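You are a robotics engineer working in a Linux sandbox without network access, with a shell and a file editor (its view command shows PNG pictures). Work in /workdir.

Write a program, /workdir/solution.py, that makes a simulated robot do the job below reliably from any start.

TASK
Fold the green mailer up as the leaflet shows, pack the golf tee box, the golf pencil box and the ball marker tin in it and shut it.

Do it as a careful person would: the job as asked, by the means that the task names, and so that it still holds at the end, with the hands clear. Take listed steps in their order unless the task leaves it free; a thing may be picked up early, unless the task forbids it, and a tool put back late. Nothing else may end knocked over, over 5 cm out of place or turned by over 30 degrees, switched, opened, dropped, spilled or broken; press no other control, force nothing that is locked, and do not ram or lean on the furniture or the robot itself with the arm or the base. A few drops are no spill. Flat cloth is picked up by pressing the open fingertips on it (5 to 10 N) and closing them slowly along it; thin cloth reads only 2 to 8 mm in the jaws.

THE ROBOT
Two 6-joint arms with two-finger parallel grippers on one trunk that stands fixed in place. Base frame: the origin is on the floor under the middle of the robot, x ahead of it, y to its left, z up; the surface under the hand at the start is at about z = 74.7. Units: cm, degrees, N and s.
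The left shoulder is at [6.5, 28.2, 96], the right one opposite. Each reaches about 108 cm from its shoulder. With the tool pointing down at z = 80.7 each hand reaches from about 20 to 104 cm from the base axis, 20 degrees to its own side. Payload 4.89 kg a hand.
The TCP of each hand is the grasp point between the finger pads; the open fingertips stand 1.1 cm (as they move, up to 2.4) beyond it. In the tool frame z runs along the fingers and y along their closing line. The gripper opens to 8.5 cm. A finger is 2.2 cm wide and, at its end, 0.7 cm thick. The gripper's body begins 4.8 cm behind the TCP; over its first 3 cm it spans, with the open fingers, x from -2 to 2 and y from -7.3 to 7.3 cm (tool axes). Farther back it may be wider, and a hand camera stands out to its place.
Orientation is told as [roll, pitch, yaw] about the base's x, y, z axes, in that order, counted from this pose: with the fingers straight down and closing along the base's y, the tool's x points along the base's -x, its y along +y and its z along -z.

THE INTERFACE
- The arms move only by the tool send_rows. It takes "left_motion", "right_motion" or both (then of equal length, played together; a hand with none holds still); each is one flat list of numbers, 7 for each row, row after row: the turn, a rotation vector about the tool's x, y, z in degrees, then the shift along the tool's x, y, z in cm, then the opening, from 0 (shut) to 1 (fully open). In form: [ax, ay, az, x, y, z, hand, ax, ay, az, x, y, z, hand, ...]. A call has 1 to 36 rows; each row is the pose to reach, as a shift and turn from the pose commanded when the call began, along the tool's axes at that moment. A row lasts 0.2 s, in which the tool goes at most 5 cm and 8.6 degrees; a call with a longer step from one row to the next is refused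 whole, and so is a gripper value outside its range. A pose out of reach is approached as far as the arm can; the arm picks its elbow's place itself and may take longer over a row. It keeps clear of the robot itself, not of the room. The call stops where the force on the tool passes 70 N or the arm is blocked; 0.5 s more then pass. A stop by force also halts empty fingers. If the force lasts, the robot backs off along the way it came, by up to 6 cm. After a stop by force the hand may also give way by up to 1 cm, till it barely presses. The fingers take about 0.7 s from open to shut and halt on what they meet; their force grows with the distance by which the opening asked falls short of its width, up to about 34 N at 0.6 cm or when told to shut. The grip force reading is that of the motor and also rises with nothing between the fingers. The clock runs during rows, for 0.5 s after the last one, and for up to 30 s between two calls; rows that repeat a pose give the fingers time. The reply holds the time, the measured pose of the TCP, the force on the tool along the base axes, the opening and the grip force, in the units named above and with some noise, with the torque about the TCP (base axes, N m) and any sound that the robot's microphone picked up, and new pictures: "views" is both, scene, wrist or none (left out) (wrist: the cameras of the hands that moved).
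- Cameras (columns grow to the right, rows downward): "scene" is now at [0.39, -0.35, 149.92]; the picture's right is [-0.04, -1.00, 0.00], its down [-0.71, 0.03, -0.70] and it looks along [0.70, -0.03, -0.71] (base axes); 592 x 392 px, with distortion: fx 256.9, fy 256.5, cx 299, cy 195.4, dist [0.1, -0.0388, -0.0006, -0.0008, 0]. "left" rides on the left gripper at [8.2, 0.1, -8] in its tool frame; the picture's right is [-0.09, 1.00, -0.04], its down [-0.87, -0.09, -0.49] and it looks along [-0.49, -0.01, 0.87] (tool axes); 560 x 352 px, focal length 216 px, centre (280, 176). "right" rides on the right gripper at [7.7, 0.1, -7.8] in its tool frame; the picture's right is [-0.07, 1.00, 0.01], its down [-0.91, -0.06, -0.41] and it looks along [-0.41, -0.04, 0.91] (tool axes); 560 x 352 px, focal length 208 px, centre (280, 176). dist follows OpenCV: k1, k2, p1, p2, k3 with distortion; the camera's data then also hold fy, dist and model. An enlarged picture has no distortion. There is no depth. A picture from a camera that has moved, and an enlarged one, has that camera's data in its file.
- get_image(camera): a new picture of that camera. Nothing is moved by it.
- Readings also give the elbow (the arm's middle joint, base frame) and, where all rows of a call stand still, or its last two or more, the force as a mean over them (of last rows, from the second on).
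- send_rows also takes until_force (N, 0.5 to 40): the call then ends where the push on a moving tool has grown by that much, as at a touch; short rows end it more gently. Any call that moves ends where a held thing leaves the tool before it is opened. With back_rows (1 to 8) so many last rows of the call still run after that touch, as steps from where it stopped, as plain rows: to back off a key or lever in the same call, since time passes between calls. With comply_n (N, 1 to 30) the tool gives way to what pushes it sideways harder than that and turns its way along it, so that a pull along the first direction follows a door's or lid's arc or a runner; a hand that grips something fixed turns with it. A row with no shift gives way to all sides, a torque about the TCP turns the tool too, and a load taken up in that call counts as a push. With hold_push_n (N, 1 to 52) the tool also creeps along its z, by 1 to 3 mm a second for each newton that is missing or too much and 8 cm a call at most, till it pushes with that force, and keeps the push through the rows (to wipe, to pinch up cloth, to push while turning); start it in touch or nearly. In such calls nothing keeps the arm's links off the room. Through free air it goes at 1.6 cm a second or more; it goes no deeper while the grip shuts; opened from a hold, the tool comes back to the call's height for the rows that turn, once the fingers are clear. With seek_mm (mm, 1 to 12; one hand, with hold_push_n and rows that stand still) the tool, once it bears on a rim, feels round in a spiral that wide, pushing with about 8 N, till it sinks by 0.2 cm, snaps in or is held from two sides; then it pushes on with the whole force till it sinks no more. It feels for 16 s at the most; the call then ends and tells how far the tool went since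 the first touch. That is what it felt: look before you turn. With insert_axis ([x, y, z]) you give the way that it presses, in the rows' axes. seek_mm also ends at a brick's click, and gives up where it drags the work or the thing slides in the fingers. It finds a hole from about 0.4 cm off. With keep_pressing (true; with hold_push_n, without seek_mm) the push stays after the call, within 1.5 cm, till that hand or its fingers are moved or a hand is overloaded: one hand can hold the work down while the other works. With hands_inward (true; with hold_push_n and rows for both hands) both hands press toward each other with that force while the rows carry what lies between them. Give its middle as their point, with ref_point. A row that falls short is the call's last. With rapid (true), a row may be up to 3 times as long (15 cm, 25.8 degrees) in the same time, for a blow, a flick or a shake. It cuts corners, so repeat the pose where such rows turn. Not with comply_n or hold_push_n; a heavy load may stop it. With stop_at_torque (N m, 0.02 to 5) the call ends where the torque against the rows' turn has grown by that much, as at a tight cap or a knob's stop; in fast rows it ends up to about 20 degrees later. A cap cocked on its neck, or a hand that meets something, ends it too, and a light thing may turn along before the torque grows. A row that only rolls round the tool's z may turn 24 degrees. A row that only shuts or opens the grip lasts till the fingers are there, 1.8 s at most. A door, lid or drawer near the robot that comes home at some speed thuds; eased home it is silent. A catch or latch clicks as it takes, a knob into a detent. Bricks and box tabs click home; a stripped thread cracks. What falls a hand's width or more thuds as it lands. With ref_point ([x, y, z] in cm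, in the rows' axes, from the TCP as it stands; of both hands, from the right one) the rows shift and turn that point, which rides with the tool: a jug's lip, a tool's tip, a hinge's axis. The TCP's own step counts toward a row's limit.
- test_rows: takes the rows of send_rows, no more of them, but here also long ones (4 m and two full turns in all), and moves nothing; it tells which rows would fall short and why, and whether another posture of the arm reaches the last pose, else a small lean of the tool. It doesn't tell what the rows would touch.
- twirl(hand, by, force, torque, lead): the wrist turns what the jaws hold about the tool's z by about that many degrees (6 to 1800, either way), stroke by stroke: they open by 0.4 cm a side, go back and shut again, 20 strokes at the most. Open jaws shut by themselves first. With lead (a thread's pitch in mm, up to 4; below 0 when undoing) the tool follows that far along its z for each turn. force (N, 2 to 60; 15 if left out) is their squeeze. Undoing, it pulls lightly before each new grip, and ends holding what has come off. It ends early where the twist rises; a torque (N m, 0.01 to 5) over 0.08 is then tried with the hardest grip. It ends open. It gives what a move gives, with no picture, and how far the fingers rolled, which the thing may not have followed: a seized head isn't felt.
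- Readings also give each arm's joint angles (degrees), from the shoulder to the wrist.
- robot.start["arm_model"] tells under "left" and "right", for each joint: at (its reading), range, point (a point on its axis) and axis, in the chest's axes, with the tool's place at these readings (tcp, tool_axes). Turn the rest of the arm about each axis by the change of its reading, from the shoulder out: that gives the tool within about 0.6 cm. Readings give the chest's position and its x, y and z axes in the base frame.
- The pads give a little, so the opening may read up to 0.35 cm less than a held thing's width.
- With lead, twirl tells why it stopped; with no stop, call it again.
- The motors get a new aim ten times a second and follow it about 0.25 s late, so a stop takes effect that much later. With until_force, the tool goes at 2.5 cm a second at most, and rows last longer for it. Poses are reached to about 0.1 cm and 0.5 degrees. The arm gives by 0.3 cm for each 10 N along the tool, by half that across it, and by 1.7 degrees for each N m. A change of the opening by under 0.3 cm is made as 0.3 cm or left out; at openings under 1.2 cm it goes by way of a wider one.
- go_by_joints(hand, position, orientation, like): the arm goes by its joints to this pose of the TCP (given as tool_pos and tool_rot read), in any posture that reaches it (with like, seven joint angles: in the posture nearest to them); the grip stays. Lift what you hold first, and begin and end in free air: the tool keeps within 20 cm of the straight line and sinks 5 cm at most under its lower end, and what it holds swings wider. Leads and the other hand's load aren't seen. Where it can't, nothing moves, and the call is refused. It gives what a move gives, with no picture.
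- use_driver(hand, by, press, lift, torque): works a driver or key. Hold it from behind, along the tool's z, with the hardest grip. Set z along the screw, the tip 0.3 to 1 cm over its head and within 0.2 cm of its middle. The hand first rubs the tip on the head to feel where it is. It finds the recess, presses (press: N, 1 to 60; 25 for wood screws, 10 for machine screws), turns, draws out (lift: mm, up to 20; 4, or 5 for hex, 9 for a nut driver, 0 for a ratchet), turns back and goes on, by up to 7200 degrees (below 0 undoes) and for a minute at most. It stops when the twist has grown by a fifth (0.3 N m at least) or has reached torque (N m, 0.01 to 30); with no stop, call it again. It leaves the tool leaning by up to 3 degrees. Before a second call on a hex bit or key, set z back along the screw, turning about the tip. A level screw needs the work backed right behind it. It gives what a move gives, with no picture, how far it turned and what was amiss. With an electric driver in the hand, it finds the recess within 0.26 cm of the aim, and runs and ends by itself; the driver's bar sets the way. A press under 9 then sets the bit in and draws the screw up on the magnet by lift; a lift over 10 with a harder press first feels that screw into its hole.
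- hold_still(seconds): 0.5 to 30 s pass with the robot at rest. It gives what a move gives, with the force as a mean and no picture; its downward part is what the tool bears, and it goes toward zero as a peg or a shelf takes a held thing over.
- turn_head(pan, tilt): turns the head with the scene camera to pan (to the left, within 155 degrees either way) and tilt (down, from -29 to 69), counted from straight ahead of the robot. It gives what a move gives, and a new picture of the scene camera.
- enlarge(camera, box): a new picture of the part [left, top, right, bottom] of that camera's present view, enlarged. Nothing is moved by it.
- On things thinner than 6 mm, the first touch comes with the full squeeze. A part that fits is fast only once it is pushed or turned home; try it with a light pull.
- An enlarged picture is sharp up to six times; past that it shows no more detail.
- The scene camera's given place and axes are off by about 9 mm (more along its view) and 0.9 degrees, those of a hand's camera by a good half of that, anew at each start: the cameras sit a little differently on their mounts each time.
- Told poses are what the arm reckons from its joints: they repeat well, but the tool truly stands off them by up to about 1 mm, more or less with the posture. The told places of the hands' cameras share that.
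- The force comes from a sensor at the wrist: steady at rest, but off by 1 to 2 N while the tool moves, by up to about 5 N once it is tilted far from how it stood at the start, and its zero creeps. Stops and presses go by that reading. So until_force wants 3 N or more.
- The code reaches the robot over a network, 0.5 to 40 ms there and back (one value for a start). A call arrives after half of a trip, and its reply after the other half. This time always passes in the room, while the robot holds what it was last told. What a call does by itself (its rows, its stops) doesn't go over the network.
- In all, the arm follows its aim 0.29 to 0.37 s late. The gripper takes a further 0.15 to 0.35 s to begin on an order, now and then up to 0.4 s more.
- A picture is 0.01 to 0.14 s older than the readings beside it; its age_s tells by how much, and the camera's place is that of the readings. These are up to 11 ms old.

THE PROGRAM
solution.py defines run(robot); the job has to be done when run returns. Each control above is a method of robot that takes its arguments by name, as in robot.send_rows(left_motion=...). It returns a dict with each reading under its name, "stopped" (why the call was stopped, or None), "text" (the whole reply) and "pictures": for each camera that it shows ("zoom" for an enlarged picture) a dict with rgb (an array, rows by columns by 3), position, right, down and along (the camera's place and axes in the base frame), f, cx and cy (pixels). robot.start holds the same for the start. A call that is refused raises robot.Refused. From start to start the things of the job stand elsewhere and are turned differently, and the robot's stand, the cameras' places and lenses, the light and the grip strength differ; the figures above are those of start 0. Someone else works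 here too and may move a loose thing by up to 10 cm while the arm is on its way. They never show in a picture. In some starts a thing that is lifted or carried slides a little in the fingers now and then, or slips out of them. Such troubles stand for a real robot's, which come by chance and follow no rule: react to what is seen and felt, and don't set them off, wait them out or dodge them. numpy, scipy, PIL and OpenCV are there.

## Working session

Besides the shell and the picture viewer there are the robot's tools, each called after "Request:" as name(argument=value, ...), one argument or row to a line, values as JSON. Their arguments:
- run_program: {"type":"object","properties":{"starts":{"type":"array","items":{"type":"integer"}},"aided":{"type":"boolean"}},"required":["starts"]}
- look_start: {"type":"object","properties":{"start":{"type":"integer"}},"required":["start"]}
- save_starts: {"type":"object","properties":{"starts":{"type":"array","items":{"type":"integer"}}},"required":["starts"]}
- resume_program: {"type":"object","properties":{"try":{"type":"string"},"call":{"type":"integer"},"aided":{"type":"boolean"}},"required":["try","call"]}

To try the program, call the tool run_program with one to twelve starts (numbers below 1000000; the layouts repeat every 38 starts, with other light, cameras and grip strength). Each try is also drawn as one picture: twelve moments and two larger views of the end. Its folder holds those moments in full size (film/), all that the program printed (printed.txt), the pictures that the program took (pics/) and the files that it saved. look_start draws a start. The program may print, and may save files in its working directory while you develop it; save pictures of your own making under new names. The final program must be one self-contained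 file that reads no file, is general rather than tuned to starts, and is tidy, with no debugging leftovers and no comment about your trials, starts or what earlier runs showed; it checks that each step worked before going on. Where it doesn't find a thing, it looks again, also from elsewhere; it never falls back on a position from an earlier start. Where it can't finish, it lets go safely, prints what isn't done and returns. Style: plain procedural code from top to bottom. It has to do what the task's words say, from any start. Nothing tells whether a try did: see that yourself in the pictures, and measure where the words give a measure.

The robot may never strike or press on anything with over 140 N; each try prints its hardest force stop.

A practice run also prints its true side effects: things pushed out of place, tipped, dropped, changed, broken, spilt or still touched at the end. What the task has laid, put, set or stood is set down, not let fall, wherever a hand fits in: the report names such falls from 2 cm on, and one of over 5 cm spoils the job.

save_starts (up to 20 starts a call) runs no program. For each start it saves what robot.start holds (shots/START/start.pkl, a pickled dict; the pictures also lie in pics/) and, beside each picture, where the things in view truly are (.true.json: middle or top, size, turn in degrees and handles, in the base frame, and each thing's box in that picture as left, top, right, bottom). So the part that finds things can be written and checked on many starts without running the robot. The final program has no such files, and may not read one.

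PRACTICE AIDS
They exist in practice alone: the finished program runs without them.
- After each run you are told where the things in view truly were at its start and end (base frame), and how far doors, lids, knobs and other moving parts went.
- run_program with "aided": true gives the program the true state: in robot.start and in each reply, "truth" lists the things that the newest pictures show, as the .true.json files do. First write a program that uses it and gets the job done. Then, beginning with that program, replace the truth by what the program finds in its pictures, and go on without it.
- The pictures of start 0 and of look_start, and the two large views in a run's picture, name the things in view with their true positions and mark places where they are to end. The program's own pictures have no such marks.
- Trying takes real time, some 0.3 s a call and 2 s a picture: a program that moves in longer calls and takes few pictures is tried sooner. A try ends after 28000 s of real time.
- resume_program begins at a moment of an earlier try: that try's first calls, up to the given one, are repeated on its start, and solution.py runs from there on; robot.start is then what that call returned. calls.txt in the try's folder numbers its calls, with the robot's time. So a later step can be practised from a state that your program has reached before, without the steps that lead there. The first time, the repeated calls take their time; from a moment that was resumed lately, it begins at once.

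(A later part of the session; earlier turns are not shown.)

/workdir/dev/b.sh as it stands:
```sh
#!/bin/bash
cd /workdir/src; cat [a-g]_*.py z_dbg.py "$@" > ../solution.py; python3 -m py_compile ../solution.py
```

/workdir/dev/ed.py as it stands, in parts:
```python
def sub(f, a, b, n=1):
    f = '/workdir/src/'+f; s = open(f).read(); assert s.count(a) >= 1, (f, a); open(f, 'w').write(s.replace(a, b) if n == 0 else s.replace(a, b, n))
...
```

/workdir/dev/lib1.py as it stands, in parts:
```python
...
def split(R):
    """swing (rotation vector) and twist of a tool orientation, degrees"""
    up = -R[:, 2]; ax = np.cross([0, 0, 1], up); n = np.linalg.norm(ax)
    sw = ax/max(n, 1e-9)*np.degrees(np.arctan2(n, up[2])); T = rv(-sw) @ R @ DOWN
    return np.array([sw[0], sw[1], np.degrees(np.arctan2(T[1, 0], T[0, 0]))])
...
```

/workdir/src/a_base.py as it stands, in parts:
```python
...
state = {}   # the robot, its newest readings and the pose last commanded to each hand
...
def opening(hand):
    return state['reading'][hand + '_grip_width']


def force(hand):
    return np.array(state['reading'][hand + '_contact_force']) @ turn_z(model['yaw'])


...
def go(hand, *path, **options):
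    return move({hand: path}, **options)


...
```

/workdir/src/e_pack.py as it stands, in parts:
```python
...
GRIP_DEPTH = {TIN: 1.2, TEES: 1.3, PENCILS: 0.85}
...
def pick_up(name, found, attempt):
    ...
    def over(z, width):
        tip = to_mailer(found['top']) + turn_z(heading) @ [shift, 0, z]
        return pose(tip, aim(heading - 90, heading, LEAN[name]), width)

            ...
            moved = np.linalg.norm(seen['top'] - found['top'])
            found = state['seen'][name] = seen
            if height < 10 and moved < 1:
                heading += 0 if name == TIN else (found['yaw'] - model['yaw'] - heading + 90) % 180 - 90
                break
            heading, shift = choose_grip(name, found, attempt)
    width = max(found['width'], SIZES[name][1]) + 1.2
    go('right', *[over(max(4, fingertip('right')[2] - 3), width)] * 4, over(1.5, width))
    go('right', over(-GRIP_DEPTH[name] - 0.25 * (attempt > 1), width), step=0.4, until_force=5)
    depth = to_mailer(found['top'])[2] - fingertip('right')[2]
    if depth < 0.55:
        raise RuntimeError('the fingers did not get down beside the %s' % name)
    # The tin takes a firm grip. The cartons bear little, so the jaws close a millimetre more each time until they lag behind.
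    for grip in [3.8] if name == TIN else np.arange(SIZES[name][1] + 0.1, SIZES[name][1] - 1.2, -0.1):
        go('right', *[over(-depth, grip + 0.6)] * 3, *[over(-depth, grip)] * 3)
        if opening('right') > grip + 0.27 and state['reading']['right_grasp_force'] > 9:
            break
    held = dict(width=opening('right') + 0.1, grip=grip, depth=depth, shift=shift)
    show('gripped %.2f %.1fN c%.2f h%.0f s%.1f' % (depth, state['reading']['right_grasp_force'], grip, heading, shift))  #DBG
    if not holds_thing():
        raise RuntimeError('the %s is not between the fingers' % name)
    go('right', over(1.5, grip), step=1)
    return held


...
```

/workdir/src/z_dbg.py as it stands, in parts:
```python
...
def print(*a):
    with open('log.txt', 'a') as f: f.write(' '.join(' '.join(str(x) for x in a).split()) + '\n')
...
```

View /workdir/runs/059_start37/film.png

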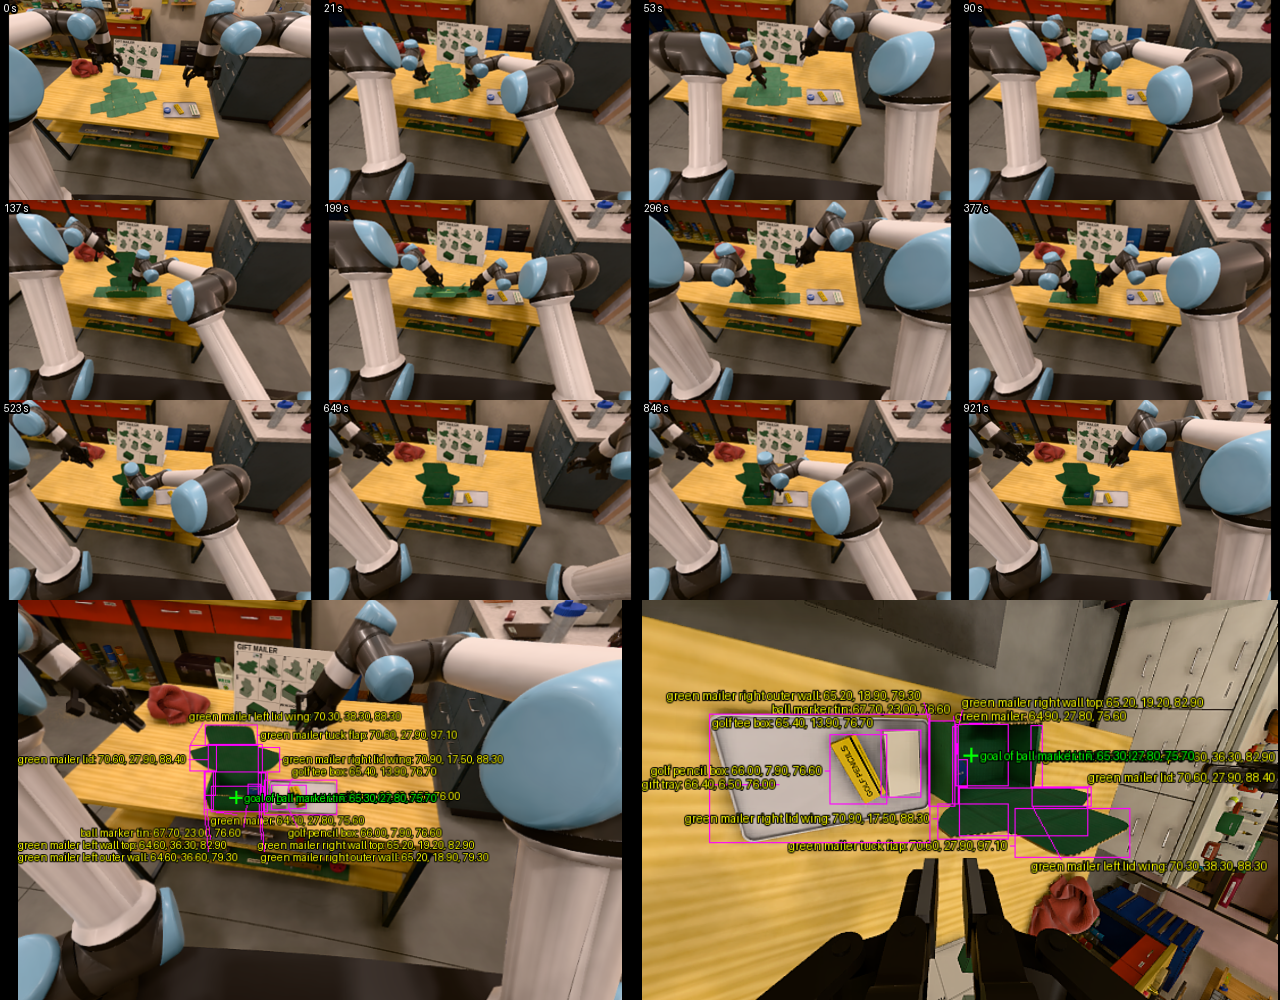

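```bash
cd /workdir; ls runs/059_start37/pics | grep png | tr '\n' ' '; sed -n 195,275p runs/059_start37/calls.txt | tr '\n' ';'; cat src/z_dbg.py dev/r8.py dev/cat.py
```

```text
000_left.png 000_right.png 000_scene.png 002_scene.png 006_left.png 007_right.png 021_scene.png 024_left.png 025_right.png 029_zoom.png 030_zoom.png 031_zoom.png 039_zoom.png 054_zoom.png 055_zoom.png 056_zoom.png 098_zoom.png 099_zoom.png 100_zoom.png 110_zoom.png 111_zoom.png 112_zoom.png 131_zoom.png 132_zoom.png 133_zoom.png 152_zoom.png 153_zoom.png 154_zoom.png 187_zoom.png 188_zoom.png 189_zoom.png 217_zoom.png 218_zoom.png 219_zoom.png 227_zoom.png 228_zoom.png 229_zoom.png 230_zoom.png 231_zoom.png 232_zoom.png 234_zoom.png 237_zoom.png 240_zoom.png 256_zoom.png 259_zoom.png 260_zoom.png 261_zoom.png 262_zoom.png 265_zoom.png 268_zoom.png 276_right.png 289_zoom.png 290_zoom.png 291_zoom.png 295_zoom.png 296_zoom.png 297_zoom.png 300_zoom.png 303_zoom.png 306_zoom.png 307_zoom.png 308_zoom.png 309_zoom.png 310_zoom.png 311_zoom.png 312_zoom.png 313_zoom.png 314_zoom.png 318_zoom.png 321_zoom.png 324_zoom.png 327_zoom.png 330_zoom.png 333_zoom.png 339_zoom.png 340_zoom.png 341_zoom.png 344_zoom.png 347_zoom.png 350_zoom.png 351_zoom.png 352_zoom.png 353_zoom.png 354_zoom.png 355_zoom.png 356_zoom.png 357_zoom.png 358_zoom.png 362_zoom.png 365_zoom.png 368_zoom.png 371_zoom.png 374_zoom.png 377_zoom.png 383_zoom.png 384_zoom.png 385_zoom.png 388_zoom.png 391_zoom.png 394_zoom.png 395_zoom.png 396_zoom.png 397_zoom.png 398_zoom.png 399_zoom.png 400_zoom.png 401_zoom.png 402_zoom.png 405_zoom.png 409_zoom.png 412_zoom.png 415_zoom.png 418_zoom.png 421_zoom.png 426_zoom.png 427_zoom.png 428_zoom.png 432_zoom.png 435_zoom.png 438_zoom.png 439_zoom.png 440_zoom.png 441_zoom.png 442_zoom.png 443_zoom.png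 444_zoom.png 445_zoom.png 446_zoom.png 449_zoom.png 452_zoom.png 455_zoom.png 458_zoom.png 462_zoom.png 463_zoom.png 468_zoom.png 469_zoom.png 470_zoom.png 473_zoom.png 476_zoom.png 479_zoom.png 480_zoom.png 481_zoom.png 482_zoom.png 483_zoom.png 484_zoom.png 485_zoom.png 486_zoom.png 487_zoom.png 490_zoom.png 494_zoom.png 497_zoom.png 498_zoom.png 503_zoom.png 504_zoom.png 505_zoom.png 508_zoom.png 511_zoom.png 514_zoom.png 515_zoom.png 516_zoom.png 195 494.3 s enlarge;196 495.9 s enlarge;197 497.5 s enlarge;198 499.4 s send_rows;199 500.4 s hold_still;200 500.4 s enlarge;201 501.8 s send_rows;202 502.8 s hold_still;203 502.8 s enlarge;204 504.5 s send_rows;205 506.5 s send_rows;206 513.1 s send_rows;207 514.3 s send_rows;208 516.1 s send_rows;209 518.3 s send_rows;210 523.4 s send_rows;211 525.2 s send_rows;212 526.6 s send_rows;213 529.5 s send_rows;214 530.9 s send_rows;215 533.1 s send_rows;216 534.9 s send_rows;217 535.9 s hold_still;218 535.9 s enlarge;219 538.0 s send_rows;220 539.0 s hold_still;221 539.0 s enlarge;222 539.0 s enlarge;223 539.0 s enlarge;224 539.8 s enlarge;225 543.5 s send_rows;226 544.5 s hold_still;227 544.5 s enlarge;228 546.9 s send_rows;229 547.9 s hold_still;230 548.0 s enlarge;231 550.5 s send_rows;232 552.5 s send_rows;233 554.9 s send_rows;234 556.1 s send_rows;235 559.8 s send_rows;236 562.4 s send_rows;237 562.4 s get_image;238 564.9 s send_rows;239 565.7 s send_rows;240 566.5 s send_rows;241 567.6 s send_rows;242 568.4 s send_rows;243 569.2 s send_rows;244 570.3 s send_rows;245 572.0 s send_rows;246 573.0 s send_rows;247 575.8 s send_rows;248 578.4 s send_rows;249 579.4 s hold_still;250 579.4 s enlarge;251 579.4 s enlarge;252 579.4 s enlarge;253 583.6 s send_rows;254 584.7 s hold_still;255 584.7 s enlarge;256 584.7 s enlarge;257 584.7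 s enlarge;258 587.7 s send_rows;259 588.7 s hold_still;260 588.7 s enlarge;261 592.4 s send_rows;262 593.4 s hold_still;263 593.4 s enlarge;264 598.8 s send_rows;265 599.8 s hold_still;266 599.8 s enlarge;267 599.9 s enlarge;268 599.9 s enlarge;269 600.5 s enlarge;270 602.1 s enlarge;271 604.8 s enlarge;272 607.1 s enlarge;273 608.9 s enlarge;274 611.0 s enlarge;275 615.0 s send_rows;
# ---- debugging
import pickle, builtins
np.set_printoptions(precision=2, suppress=True, linewidth=200)
D = dict(calls=0, T={}, fresh=[], n=0)
def print(*a):
    with open('log.txt', 'a') as f: f.write(' '.join(' '.join(str(x) for x in a).split()) + '\n')
def note(r):
    tr = r.get('truth') or []
    for t in tr: D['T'][t['name'].replace('green mailer ', '').replace('lid wing', 'wing').replace(' flap', '')] = dict(t, at=D['calls'])
    for l in r.get('text', '').split('\n'):
        if 'heard' in l or 'short' in l: print('  >>#%d' % D['calls'], l[:230])
    if r.get('stopped') and 'held thing' not in r['stopped'] and D.get('warn', 1): print('  STOP#%d' % D['calls'], r['stopped'][:90])
class Spy:
    def __init__(s, r): s.r = r; s.Refused = r.Refused
    def __getattr__(s, k):
        def f(**a):
            r = getattr(s.r, k)(**a); D['calls'] += 1; D['warn'] = a.get('until_force', 99) > 5; note(r); return r
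        return f
def spy(): note(state['robot'].start); state['robot'] = Spy(state['robot']); D['z'] = D['T'].get('green mailer', {}).get('foot_top_z', [0])[0]
def short(n): return ''.join(w[0] for w in n.split()).upper()
def fresh(): return {k: t for k, t in D['T'].items() if t['at'] > D['calls']-3}
def show(tag):
    s = '%s #%d' % (tag, D['calls'])
    if tag.startswith('=='): D['phase'] = tag[3:-2]
    else:
        for h in HANDS: s += ' %s%.2f F%s' % (h[0].upper(), opening(h), ','.join('%.0f' % x for x in force(h)))
        m = D['T'].get('green mailer')
        if m: s += ' M%s,%.0f t%s' % (','.join('%.1f' % x for x in to_mailer(m['centre'])[:2]), m['yaw']-model['yaw'], m['tilt'])
        s += ' ' + ' '.join('%s=%.0f' % (short(n), t['now']) for n, t in fresh().items() if t['at'] == D['calls'] and abs(t.get('now', 0)) > 2.5 and (abs(t['now']-90) > 5.5 or n in ('lid', 'tuck')))
    print(s)
def compare(tag, views):
    m = D['T'].get('green mailer'); T = fresh()
    s = '%s #%d t%.0f at %s ag %.2f' % (tag, D['calls'], state['reading']['time'], ','.join('%.1f' % model[k] for k in PLACE), agreement(views, model))
    if m: s += ' err %s,%.1f z%.2f' % (','.join('%.2f' % x for x in to_mailer(m['centre'])[:2]), m['yaw']-model['yaw'], D['z']-model['z'])
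    for n in PANELS:
        t = T.get(n, {}).get('now', model[n])
        if abs(t-model[n]) > 4 or 5 < abs(t) < 85 or t > 95: s += ' %s=%.0f' % (short(n), model[n]) + ('/%.0f' % t if n in T else '')
    print(s); pickle.dump((dict(model), {k: v for k, v in state.items() if k not in ('robot', 'reading')}, D['calls'], D['z']), open('st%03d.pkl' % D['calls'], 'wb'))
    ims = []
    for v in views:
        im = v['rgb'].copy(); d = draw(v, model, im.shape[1::-1]); im[cv2.Canny((d*127+128).astype('u1'), 100, 200) > 0] = (255, 0, 255); k = 350/im.shape[0]
        ims.append(cv2.resize(im, (int(im.shape[1]*k), 350), interpolation=cv2.INTER_AREA))
    cv2.imwrite('fit%03d.jpg' % D['calls'], np.hstack(ims)[..., ::-1])
def keep(tag, views, *a):
    pickle.dump(([{k: x for k, x in v.items() if k not in ('green', 'known', 'tint')} for v in views], dict(model), a, fresh(), {k: v for k, v in state.items() if 'tint' in k}), open('%s%03d.pkl' % (tag, D['calls']), 'wb'))
def snap(): zoom('scene', to_base([(-20, -10, 0), (20, -10, 0), (-20, 10, 15), (20, 10, 15)]), 0)
def things(tag):
    m = D['T'].get('green mailer')
    if m: print(tag, *['%s u %.2f..%.2f v %.2f..%.2f y%.0f z%.2f t%s |' % (n[5:8], c[0]-t['size'][1]/2, c[0]+t['size'][1]/2, c[1]-t['size'][0]/2, c[1]+t['size'][0]/2, (t['yaw']-m['yaw']) % 180-90 if n != TIN else 0, t['foot_top_z'][0]-D['z'], t['tilt'])
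        for n in SIZES for t in [D['T'][n]] for c in [(np.array(t['centre'])-m['centre']) @ turn_z(m['yaw'])]])
def restore(robot, path):
    m, s, D['calls'], z = pickle.load(open(path, 'rb')); model.update(m); state.update(s, robot=robot, reading=robot.start); spy(); D['z'] = z; wait(.5)
def told(name, tag, f, view):
    t = D['T'].get(name); s = ' %s #%d %.2f at %s %.0f LW %.1f,%.1f' % (tag, D['calls'], f['score'], to_mailer(f['top'])[:2], (f['yaw']-model['yaw']) % 180, f['length'], f['width'])
    if t: s += ' err %s %.0f true %s age %d' % (to_mailer([*t['centre'][:2], t['foot_top_z'][1]])-to_mailer(f['top']), (t['yaw']-f['yaw']+90) % 180-90 if name != TIN else 0, t['size'][:2], D['calls']-t['at']) + (' tilt %s' % t['tilt'] if t['tilt'] else '')
    print(s); im = view['rgb'].copy()
    q = f['top'] + np.array([(-1, -1, 0), (1, -1, 0), (1, 1, 0), (-1, 1, 0)])*[f['length']/2, f['width']/2, 0] @ turn_z(f['yaw']).T
    cv2.polylines(im, [project(view, q).astype('i4')], True, (255, 0, 255)); cv2.imwrite('it%03d.jpg' % D['calls'], im[..., ::-1]); keep('it', [view], name, t, f)
def log_rows(r):
    with open('rows.pkl', 'ab') as f: pickle.dump((D.get('phase'), {h: [(to_mailer(p), turn_z(-model['yaw']) @ a, w) for p, a, w in r[h]] for h in r}), f)
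def offsets(*ch):
    for d in ((10, 0, 0), (-7, 7, 15), (0, -10, -20), (-9, -4, 0)):
        m = dict(model); print('--', d); model.update(zip(PLACE, here()+d))
        try: look(*ch)
        except RuntimeError as e: print(e)
        model.update(m)
def run(robot):
    restore(robot, '/workdir/runs/053_start194/st126.pkl'); state['stage'] = 'sides'; offsets()
    look(); drag_to(np.array([74, 33, -84.])); look()
    for hand in ('right', 'left'):
        work('lock the %s side' % hand, lambda attempt: fold_side(hand, attempt), lambda: hand + ' inner wall' in state['locked'], side_folds(hand))
    offsets('left wing')
import sys, glob
from PIL import Image
ims = [Image.open(glob.glob('/workdir/runs/'+a)[0]).convert('RGB') for a in sys.argv[1:]]
for i in ims: i.thumbnail((520, 345))
n = 3 if len(ims) != 4 else 2
W = Image.new('RGB', (520*min(n, len(ims)), 345*((len(ims)+n-1)//n)))
for k, i in enumerate(ims): W.paste(i, (k % n*520, k//n*345))
W.save('/workdir/pics/s.png')
```

```bash
cd /workdir && python3 dev/cat.py 059_start37/pics/{227_zoom,229_zoom,237_zoom,240_zoom,256_zoom,259_zoom,261_zoom,268_zoom,276_right}.png
```

```text
(no output)
```

View /workdir/pics/s.png

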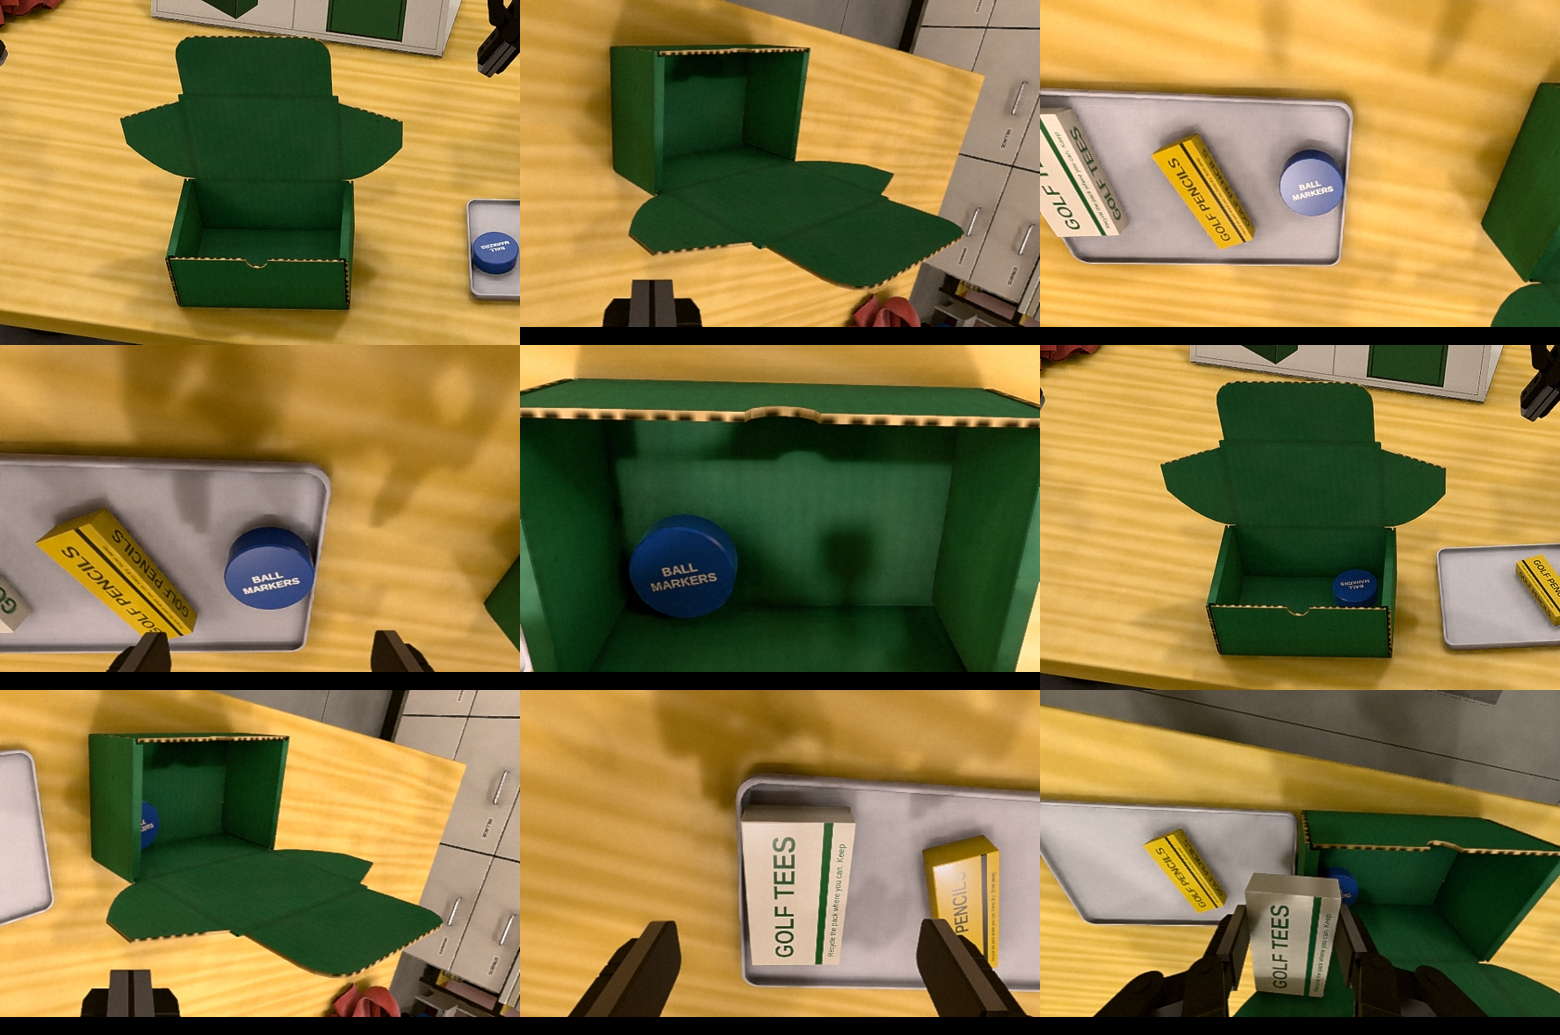

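Request:
save_starts(
  starts=[20,21,22,23,24,25,26,27,28,29,30,31,32,33,34,35,36,37,15206,90135],
)

```text
shots/20: start.pkl, pics/000_scene.true.json, pics/000_right.true.json, pics/000_left.true.json
shots/21: start.pkl, pics/000_scene.true.json, pics/000_right.true.json, pics/000_left.true.json
shots/22: start.pkl, pics/000_scene.true.json, pics/000_right.true.json, pics/000_left.true.json
shots/23: start.pkl, pics/000_scene.true.json, pics/000_right.true.json, pics/000_left.true.json
shots/24: start.pkl, pics/000_scene.true.json, pics/000_right.true.json, pics/000_left.true.json
shots/25: start.pkl, pics/000_scene.true.json, pics/000_right.true.json, pics/000_left.true.json
shots/26: start.pkl, pics/000_scene.true.json, pics/000_right.true.json, pics/000_left.true.json
shots/27: start.pkl, pics/000_scene.true.json, pics/000_right.true.json, pics/000_left.true.json
shots/28: start.pkl, pics/000_scene.true.json, pics/000_right.true.json, pics/000_left.true.json
shots/29: start.pkl, pics/000_scene.true.json, pics/000_right.true.json, pics/000_left.true.json
shots/30: start.pkl, pics/000_scene.true.json, pics/000_right.true.json, pics/000_left.true.json
shots/31: start.pkl, pics/000_scene.true.json, pics/000_right.true.json, pics/000_left.true.json
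shots/32: start.pkl, pics/000_scene.true.json, pics/000_right.true.json, pics/000_left.true.json
shots/33: start.pkl, pics/000_scene.true.json, pics/000_right.true.json, pics/000_left.true.json
shots/34: start.pkl, pics/000_scene.true.json, pics/000_right.true.json, pics/000_left.true.json
shots/35: start.pkl, pics/000_scene.true.json, pics/000_right.true.json, pics/000_left.true.json
shots/36: start.pkl, pics/000_scene.true.json, pics/000_right.true.json, pics/000_left.true.json
shots/37: start.pkl, pics/000_scene.true.json, pics/000_right.true.json, pics/000_left.true.json
shots/15206: start.pkl, pics/000_scene.true.json, pics/000_right.true.json, pics/000_left.true.json
shots/90135: start.pkl, pics/000_scene.true.json, pics/000_right.true.json, pics/000_left.true.json
```

```bash
cd /workdir && cat src/e_pack.py | grep -n "DBG"; cat dev/sum.py; cat dev/ed.py; ls shots/37 shots/37/pics
```

```text
78:    told(name, view['camera'], found, view)  #DBG
184:    show('gripped %.2f %.1fN c%.2f h%.0f s%.1f' % (depth, state['reading']['right_grasp_force'], grip, heading, shift))  #DBG
228:        show('down %.2f/%.2f u %.2f v %.2f' % (z, floor, u, v))  #DBG
246:        show('pushed')  #DBG
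255:        show('== pack %s %d' % (name, attempt))  #DBG
261:            show('TROUBLE'); snap()  #DBG
import sys, glob, re
for d in sorted(glob.glob('/workdir/runs/%s*' % sys.argv[1]), key=lambda d: int(d.split('start')[1])):
    L = open(d+'/log.txt').read().split('\n'); print('###', d[14:], open(d+'/printed.txt').read()[-400:].strip())
    for i, l in enumerate(L):
        if re.search(r'^== .* [1-9] #|TROUBLE|STOP|Not fin|^(pack|raise|fold|lock|shut|move) the|>>', l) and 'click' not in l and not re.search(r'short by 0\.\d cm and [01]\.0', l): print('  ', re.sub(r'out of reach.*\(row \d+:| \(1 is at the shoulder\)', '', l)[:150])
    print('  ', *[l[:170] for l in L if l.startswith('packed')])
    print('  end:', (['']+[l for l in L if l.startswith('look')])[-1][:120])
def sub(f, a, b, n=1):
    f = '/workdir/src/'+f; s = open(f).read(); assert s.count(a) >= 1, (f, a); open(f, 'w').write(s.replace(a, b) if n == 0 else s.replace(a, b, n))
def block(f, a, b, new):
    f = '/workdir/src/'+f; s = open(f).read(); i = s.index(a); j = s.index(b, i) if b else len(s); open(f, 'w').write(s[:i]+new+s[j:])
A, B, C, Df, P, L, G, Z = 'a_base.py b_see.py c_place.py d_fold.py e_pack.py f_lid.py g_run.py z_dbg.py'.split()
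shots/37:
pics
start.pkl

shots/37/pics:
000_left.json
000_left.png
000_left.true.json
000_right.json
000_right.png
000_right.true.json
000_scene.json
000_scene.png
000_scene.true.json
```

```bash
cd /workdir && cat > dev/t15.py <<'E'
import json,glob,numpy as np
def load(d):
    T={}
    for f in glob.glob(d+'/pics/*.true.json'):
        j=json.load(open(f))
        for t in (j if isinstance(j,list) else j.get('things',j.get('truth'))): T[t['name']]=t
    return T
T=load('shots/37')
for n in ('gift tray','golf tee box','golf pencil box','ball marker tin'): print(T[n])
L={}
for d in sorted(glob.glob('shots/*'),key=lambda d:int(d.split('/')[1])):
    s=int(d.split('/')[1]); L.setdefault(s%38,{}).update(load(d))
def R(a): a=np.radians(a); return np.array([[np.cos(a),-np.sin(a)],[np.sin(a),np.cos(a)]])
for l in sorted(L):
    T=L[l]; tr=T.get('gift tray')
    if not tr: print(l,'no tray'); continue
    s='%2d tray %s z%.2f '%(l,tr['size'],tr['foot_top_z'][1]-tr['foot_top_z'][0])
    for n in ('golf tee box','golf pencil box','ball marker tin'):
        t=T[n]; c=(np.array(t['centre'][:2])-tr['centre'][:2])@R(tr['yaw'])
        a=(t['yaw']-tr['yaw']+90)%180-90
        ext=np.abs(R(a))@np.array(t['size'][:2])/2 if 'tin' not in n else np.array(t['size'][:2])/2
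        s+='| %s %s a%3d gap %s over %.2f '%(n[5:8],t['size'],a,np.round(np.array(tr['size'][:2])/2-np.abs(c)-ext,1),t['foot_top_z'][1]-tr['foot_top_z'][1])
    print(s)
E
python3 dev/t15.py
```

```text
{'name': 'gift tray', 'centre': [69.2, -16.6, 76.0], 'size': [14.5, 24.2, 1.1], 'yaw': 2.0, 'tilt': 0, 'foot_top_z': [75.4, 76.5], 'box': [0, 80, 114, 168]}
{'name': 'golf tee box', 'centre': [68.2, -25.6, 76.7], 'size': [9.3, 5.0, 1.7], 'yaw': -175.0, 'tilt': 0, 'foot_top_z': [75.9, 77.6]}
{'name': 'golf pencil box', 'centre': [69.1, -15.3, 76.6], 'size': [8.9, 3.2, 1.5], 'yaw': -156.0, 'tilt': 0, 'foot_top_z': [75.9, 77.4], 'box': [0, 98, 65, 155]}
{'name': 'ball marker tin', 'centre': [67.5, -7.4, 76.7], 'size': [4.9, 4.9, 1.7], 'yaw': 109.0, 'tilt': 0, 'foot_top_z': [75.9, 77.6], 'box': [56, 102, 95, 133]}
 0 tray [13.9, 26.1, 0.9] z1.00 | tee [8.5, 4.6, 1.7] a -8 gap [2.4 1.9] over 1.20 | pen [9.6, 3.5, 1.7] a 37 gap [2.1 8.8] over 1.10 | mar [4.7, 4.7, 1.6] a-85 gap [2.1 1.4] over 1.00 
 1 tray [15.9, 27.7, 1.0] z1.00 | tee [9.2, 4.9, 1.9] a 22 gap [0.9 0.8] over 1.30 | pen [9.1, 3.3, 1.5] a 24 gap [2.7 9.1] over 0.90 | mar [5.0, 5.0, 1.6] a 34 gap [4.1 4.5] over 1.00 
 2 tray [16.0, 24.7, 1.0] z1.00 | tee [8.0, 4.3, 1.9] a 21 gap [1.3 1.3] over 1.30 | pen [9.5, 3.4, 1.5] a-13 gap [1.5 8.9] over 0.90 | mar [4.8, 4.8, 1.8] a 39 gap [5.1 3.1] over 1.10 
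 3 tray [15.6, 27.4, 1.1] z1.10 | tee [8.3, 4.4, 1.7] a 67 gap [4.  1.2] over 1.00 | pen [10.0, 3.6, 1.6] a-25 gap [1.6 8.3] over 0.90 | mar [5.3, 5.3, 1.6] a 23 gap [4.4 0.4] over 1.00 
 4 tray [15.8, 24.4, 1.0] z1.10 | tee [8.9, 4.8, 1.8] a  4 gap [1.2 2.1] over 1.20 | pen [9.0, 3.3, 1.5] a-24 gap [1.6 8.6] over 0.90 | mar [5.1, 5.1, 1.7] a-77 gap [3.5 2.2] over 1.10 
 5 tray [15.3, 25.5, 1.0] z1.00 | tee [8.3, 4.5, 1.9] a -2 gap [2.3 2.9] over 1.30 | pen [9.4, 3.4, 1.6] a-17 gap [1.4 9.1] over 1.00 | mar [5.2, 5.2, 1.6] a  6 gap [4.1 3.2] over 1.10 
 6 tray [14.0, 26.9, 1.0] z1.10 | tee [8.1, 4.3, 1.8] a 74 gap [3.7 1.3] over 1.10 | pen [9.2, 3.3, 1.7] a -2 gap [ 0.9 11.4] over 1.00 | mar [4.7, 4.7, 1.6] a-34 gap [3.7 5.7] over 1.00 
 7 tray [14.8, 25.5, 1.0] z1.10 | tee [8.0, 4.3, 1.8] a-17 gap [2.  2.2] over 1.20 | pen [8.8, 3.2, 1.7] a  4 gap [ 1.2 10.4] over 1.10 | mar [5.0, 5.0, 1.7] a 27 gap [3.1 4.4] over 1.00 
 8 tray [14.2, 25.8, 0.9] z0.90 | tee [9.1, 4.9, 1.7] a -8 gap [0.8 2. ] over 1.20 | pen [9.4, 3.4, 1.6] a 18 gap [1.3 8.8] over 1.10 | mar [5.0, 5.0, 1.7] a-19 gap [3.1 1.2] over 1.20 
 9 tray [15.2, 27.4, 1.0] z1.00 | tee [8.5, 4.6, 1.8] a  7 gap [2.7 0.5] over 1.30 | pen [9.4, 3.4, 1.5] a-63 gap [2.8 7.2] over 1.00 | mar [5.0, 5.0, 1.6] a 67 gap [3.7 1.4] over 1.00 
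10 tray [14.8, 26.2, 1.0] z1.00 | tee [8.6, 4.6, 1.7] a 15 gap [1.3 2.1] over 1.10 | pen [8.8, 3.2, 1.6] a-28 gap [2.8 9.6] over 1.00 | mar [4.9, 4.9, 1.6] a 14 gap [2.9 2.4] over 1.00 
11 tray [14.1, 27.0, 1.0] z1.00 | tee [9.0, 4.8, 1.9] a 25 gap [0.6 1.4] over 1.30 | pen [9.7, 3.5, 1.6] a-10 gap [ 0.4 10.3] over 1.00 | mar [5.3, 5.3, 1.6] a-42 gap [3.  2.8] over 1.00 
12 tray [14.7, 25.8, 1.1] z1.00 | tee [8.0, 4.3, 1.9] a 68 gap [1.7 0.9] over 1.30 | pen [9.8, 3.6, 1.7] a-13 gap [0.3 9.5] over 1.10 | mar [4.8, 4.8, 1.6] a 54 gap [3.6 2.5] over 1.00 
13 tray [15.8, 27.1, 1.0] z1.00 | tee [9.0, 4.8, 1.8] a -9 gap [1.5 0.8] over 1.10 | pen [9.7, 3.5, 1.6] a  9 gap [1.8 8.9] over 0.90 | mar [5.0, 5.0, 1.6] a-43 gap [3.7 2.1] over 1.00 
14 tray [15.3, 25.9, 1.0] z0.90 | tee [8.4, 4.5, 1.8] a  9 gap [1.7 2.2] over 1.30 | pen [8.9, 3.2, 1.5] a-26 gap [1. 9.] over 1.00 | mar [5.1, 5.1, 1.6] a-67 gap [3.4 3.4] over 1.10 
15 tray [16.1, 27.7, 1.1] z1.10 | tee [9.1, 4.9, 1.9] a-19 gap [1.6 1.9] over 1.20 | pen [10.0, 3.6, 1.7] a-38 gap [2.7 8. ] over 1.00 | mar [5.3, 5.3, 1.8] a 27 gap [2.9 1.9] over 1.10 
16 tray [15.7, 27.6, 1.1] z1.10 | tee [9.1, 4.9, 1.9] a -2 gap [1.6 2.4] over 1.20 | pen [9.3, 3.4, 1.6] a-40 gap [2.2 9.1] over 1.00 | mar [4.7, 4.7, 1.7] a -2 gap [3.4 1.2] over 1.10 
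17 tray [16.0, 25.6, 1.0] z1.10 | tee [8.9, 4.8, 1.8] a -1 gap [2.4 1.4] over 1.20 | pen [10.0, 3.6, 1.5] a-30 gap [1.5 7.6] over 0.90 | mar [5.3, 5.3, 1.8] a-16 gap [5.1 3.6] over 1.10 
18 tray [15.5, 25.6, 1.0] z1.00 | tee [9.0, 4.8, 1.9] a-10 gap [0.6 1.2] over 1.30 | pen [8.7, 3.2, 1.7] a-32 gap [0.5 8.7] over 1.10 | mar [4.9, 4.9, 1.6] a-74 gap [4.8 3.1] over 1.00 
19 tray [14.5, 27.9, 0.9] z1.00 | tee [8.9, 4.7, 1.8] a-15 gap [1.1 3. ] over 1.20 | pen [9.4, 3.4, 1.6] a-32 gap [1.6 9.2] over 1.10 | mar [4.9, 4.9, 1.8] a 57 gap [3.2 4.5] over 1.20 
20 no tray
21 tray [14.5, 24.5, 1.0] z1.00 | tee [8.6, 4.6, 1.7] a 20 gap [1.2 1.7] over 1.10 | pen [9.3, 3.4, 1.6] a  2 gap [1.1 9.1] over 1.00 | mar [5.1, 5.1, 1.6] a-79 gap [2.7 0.9] over 1.10 
22 tray [14.6, 24.5, 1.0] z1.10 | tee [9.0, 4.8, 1.8] a  1 gap [1.5 2.5] over 1.20 | pen [9.7, 3.5, 1.6] a-33 gap [2.2 6.8] over 1.00 | mar [5.0, 5.0, 1.8] a-36 gap [3.9 2. ] over 1.10 
23 tray [14.4, 26.5, 1.0] z1.00 | tee [9.3, 5.0, 1.9] a 24 gap [1.9 0.7] over 1.20 | pen [10.1, 3.6, 1.7] a -4 gap [1.  9.1] over 1.00 | mar [4.8, 4.8, 1.7] a 62 gap [2.5 2.8] over 1.10 
24 tray [14.8, 26.0, 1.1] z1.10 | tee [9.1, 4.8, 1.8] a 11 gap [1.5 0.9] over 1.10 | pen [9.0, 3.3, 1.6] a  8 gap [2.5 9.3] over 0.90 | mar [4.9, 4.9, 1.7] a 33 gap [4.5 3.9] over 1.00 
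25 tray [14.3, 25.1, 0.9] z0.90 | tee [8.0, 4.3, 1.9] a -8 gap [1.6 2.9] over 1.30 | pen [9.4, 3.4, 1.6] a 16 gap [0.9 9.5] over 1.00 | mar [4.7, 4.7, 1.5] a -6 gap [3.1 0.9] over 1.00 
26 tray [15.8, 25.7, 1.0] z1.00 | tee [8.5, 4.5, 1.9] a -5 gap [3.1 0.7] over 1.30 | pen [10.0, 3.6, 1.7] a-25 gap [1.4 8.6] over 1.10 | mar [4.7, 4.7, 1.6] a-22 gap [3.3 4.4] over 0.90 
27 tray [14.2, 26.1, 1.0] z1.00 | tee [8.6, 4.6, 1.7] a 87 gap [4.5 0.4] over 1.10 | pen [9.7, 3.5, 1.5] a  0 gap [ 1.4 10.9] over 0.90 | mar [4.7, 4.7, 1.8] a-84 gap [3.3 1. ] over 1.20 
28 tray [14.9, 24.6, 0.9] z1.00 | tee [9.1, 4.8, 1.8] a 12 gap [1.5 1.6] over 1.20 | pen [9.8, 3.5, 1.7] a  2 gap [1.9 9.2] over 1.20 | mar [5.2, 5.2, 1.8] a 23 gap [3.  1.9] over 1.20 
29 no tray
30 tray [15.8, 28.0, 1.0] z1.00 | tee [8.5, 4.6, 1.9] a 61 gap [1.6 0.9] over 1.40 | pen [9.2, 3.3, 1.7] a  3 gap [ 0.9 12. ] over 1.10 | mar [5.0, 5.0, 1.7] a 46 gap [3.  3.6] over 1.10 
31 tray [14.0, 26.2, 1.0] z1.00 | tee [9.1, 4.9, 1.9] a 29 gap [1.8 0.4] over 1.30 | pen [9.5, 3.5, 1.7] a  1 gap [ 2.2 11.3] over 1.10 | mar [5.1, 5.1, 1.5] a-75 gap [4.1 4. ] over 0.90 
32 tray [15.6, 24.8, 1.0] z1.10 | tee [8.7, 4.7, 1.7] a  7 gap [2.8 2.7] over 1.00 | pen [9.4, 3.4, 1.5] a -5 gap [0.6 8.8] over 0.80 | mar [4.7, 4.7, 1.6] a 89 gap [3.3 3. ] over 0.90 
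33 tray [14.9, 26.1, 1.1] z1.10 | tee [8.4, 4.5, 1.7] a-21 gap [1.3 1.2] over 1.10 | pen [9.3, 3.4, 1.6] a  9 gap [ 0.8 10.2] over 0.90 | mar [4.8, 4.8, 1.8] a 45 gap [4.  3.8] over 1.10 
34 tray [15.7, 25.9, 0.9] z0.90 | tee [8.4, 4.5, 1.7] a-24 gap [2.8 1.8] over 1.10 | pen [9.5, 3.4, 1.5] a -9 gap [ 1.8 10.1] over 1.00 | mar [5.0, 5.0, 1.8] a 58 gap [3.4 1.1] over 1.20 
35 tray [15.7, 24.3, 0.9] z0.90 | tee [8.9, 4.8, 1.8] a  9 gap [3.  1.4] over 1.30 | pen [10.2, 3.7, 1.7] a -3 gap [0.3 9.4] over 1.10 | mar [5.0, 5.0, 1.7] a-37 gap [3.2 3.1] over 1.10 
36 tray [14.1, 26.1, 1.0] z1.00 | tee [9.0, 4.8, 1.8] a  3 gap [1.8 1.7] over 1.20 | pen [8.8, 3.2, 1.7] a-71 gap [2.5 7.9] over 1.10 | mar [4.7, 4.7, 1.7] a 28 gap [3.4 1.1] over 1.10 
37 tray [14.5, 24.2, 1.1] z1.10 | tee [9.3, 5.0, 1.7] a  3 gap [1.2 0.4] over 1.10 | pen [8.9, 3.2, 1.5] a 22 gap [2.5 7.6] over 0.90 | mar [4.9, 4.9, 1.7] a-73 gap [3.4 0.4] over 1.10 
```

```bash
cd /workdir/dev && python3 - <<'E'
exec(open('ed.py').read())
sub(P,"    go('right', over(1.5, grip), step=1)\n","    go('right', over(1.5, grip), step=1)\n    print(' lifted', force('right'), state['reading']['right_torque'], opening('right'))  #DBG\n")
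sub(P,"    go('right', over(-GRIP_DEPTH","    print(' before', force('right'), state['reading']['right_torque'], opening('right'))  #DBG\n    go('right', over(-GRIP_DEPTH")
E
./b.sh; cd ..; grep -h "^down" runs/05[0-3]*/log.txt | awk '{print $2}' | awk -F/ '{printf "%.2f(%s) ", $1-$2, $2}'; ls runs/059_start15206/pics | grep png | tr '\n' ' ' | cut -c 600-
```

```text
0.27(0.91) 0.07(0.70) 0.13(1.07) 0.19(0.85) 0.06(0.88) 0.10(1.12) -0.01(0.70) 0.03(0.81) 0.05(1.00) 0.16(0.74) 0.01(0.72) 0.67(1.07) 0.19(0.81) 0.07(1.37) 0.05(1.04) 0.08(0.77) 0.09(0.96) 0.55(1.05) 0.11(0.78) 0.11(0.81) 0.10(1.08) 0.19(0.90) 0.24(0.91) 0.56(1.19) 0.01(0.77) 0.17(0.94) 0.09(1.11) 0.16(0.76) 0.05(0.75) 0.10(1.07) .png 258_zoom.png 259_zoom.png 262_zoom.png 265_zoom.png 283_right.png 292_zoom.png 295_zoom.png 296_zoom.png 297_zoom.png 298_zoom.png 302_zoom.png 305_zoom.png 306_zoom.png 311_zoom.png 312_zoom.png 313_zoom.png 316_zoom.png 319_zoom.png 322_zoom.png 323_zoom.png 324_zoom.png 325_zoom.png 329_zoom.png 332_zoom.png 333_zoom.png 338_zoom.png 339_zoom.png 340_zoom.png 343_zoom.png 346_zoom.png 349_zoom.png 350_zoom.png 351_zoom.png 352_zoom.png 355_zoom.png 359_zoom.png 360_zoom.png 365_zoom.png 366_zoom.png 367_zoom.png 370_zoom.png 373_zoom.png 376_zoom.png 377_zoom.png 378_zoom.png 379_zoom.png 382_zoom.png 385_zoom.png 386_zoom.png 400_right.png 408_zoom.png 411_zoom.png 412_zoom.png 413_zoom.png 426_zoom.png 427_zoom.png 428_zoom.png 441_zoom.png 442_zoom.png 443_zoom.png 457_zoom.png 458_zoom.png 459_zoom.png 476_zoom.png 477_zoom.png 478_zoom.png 
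```

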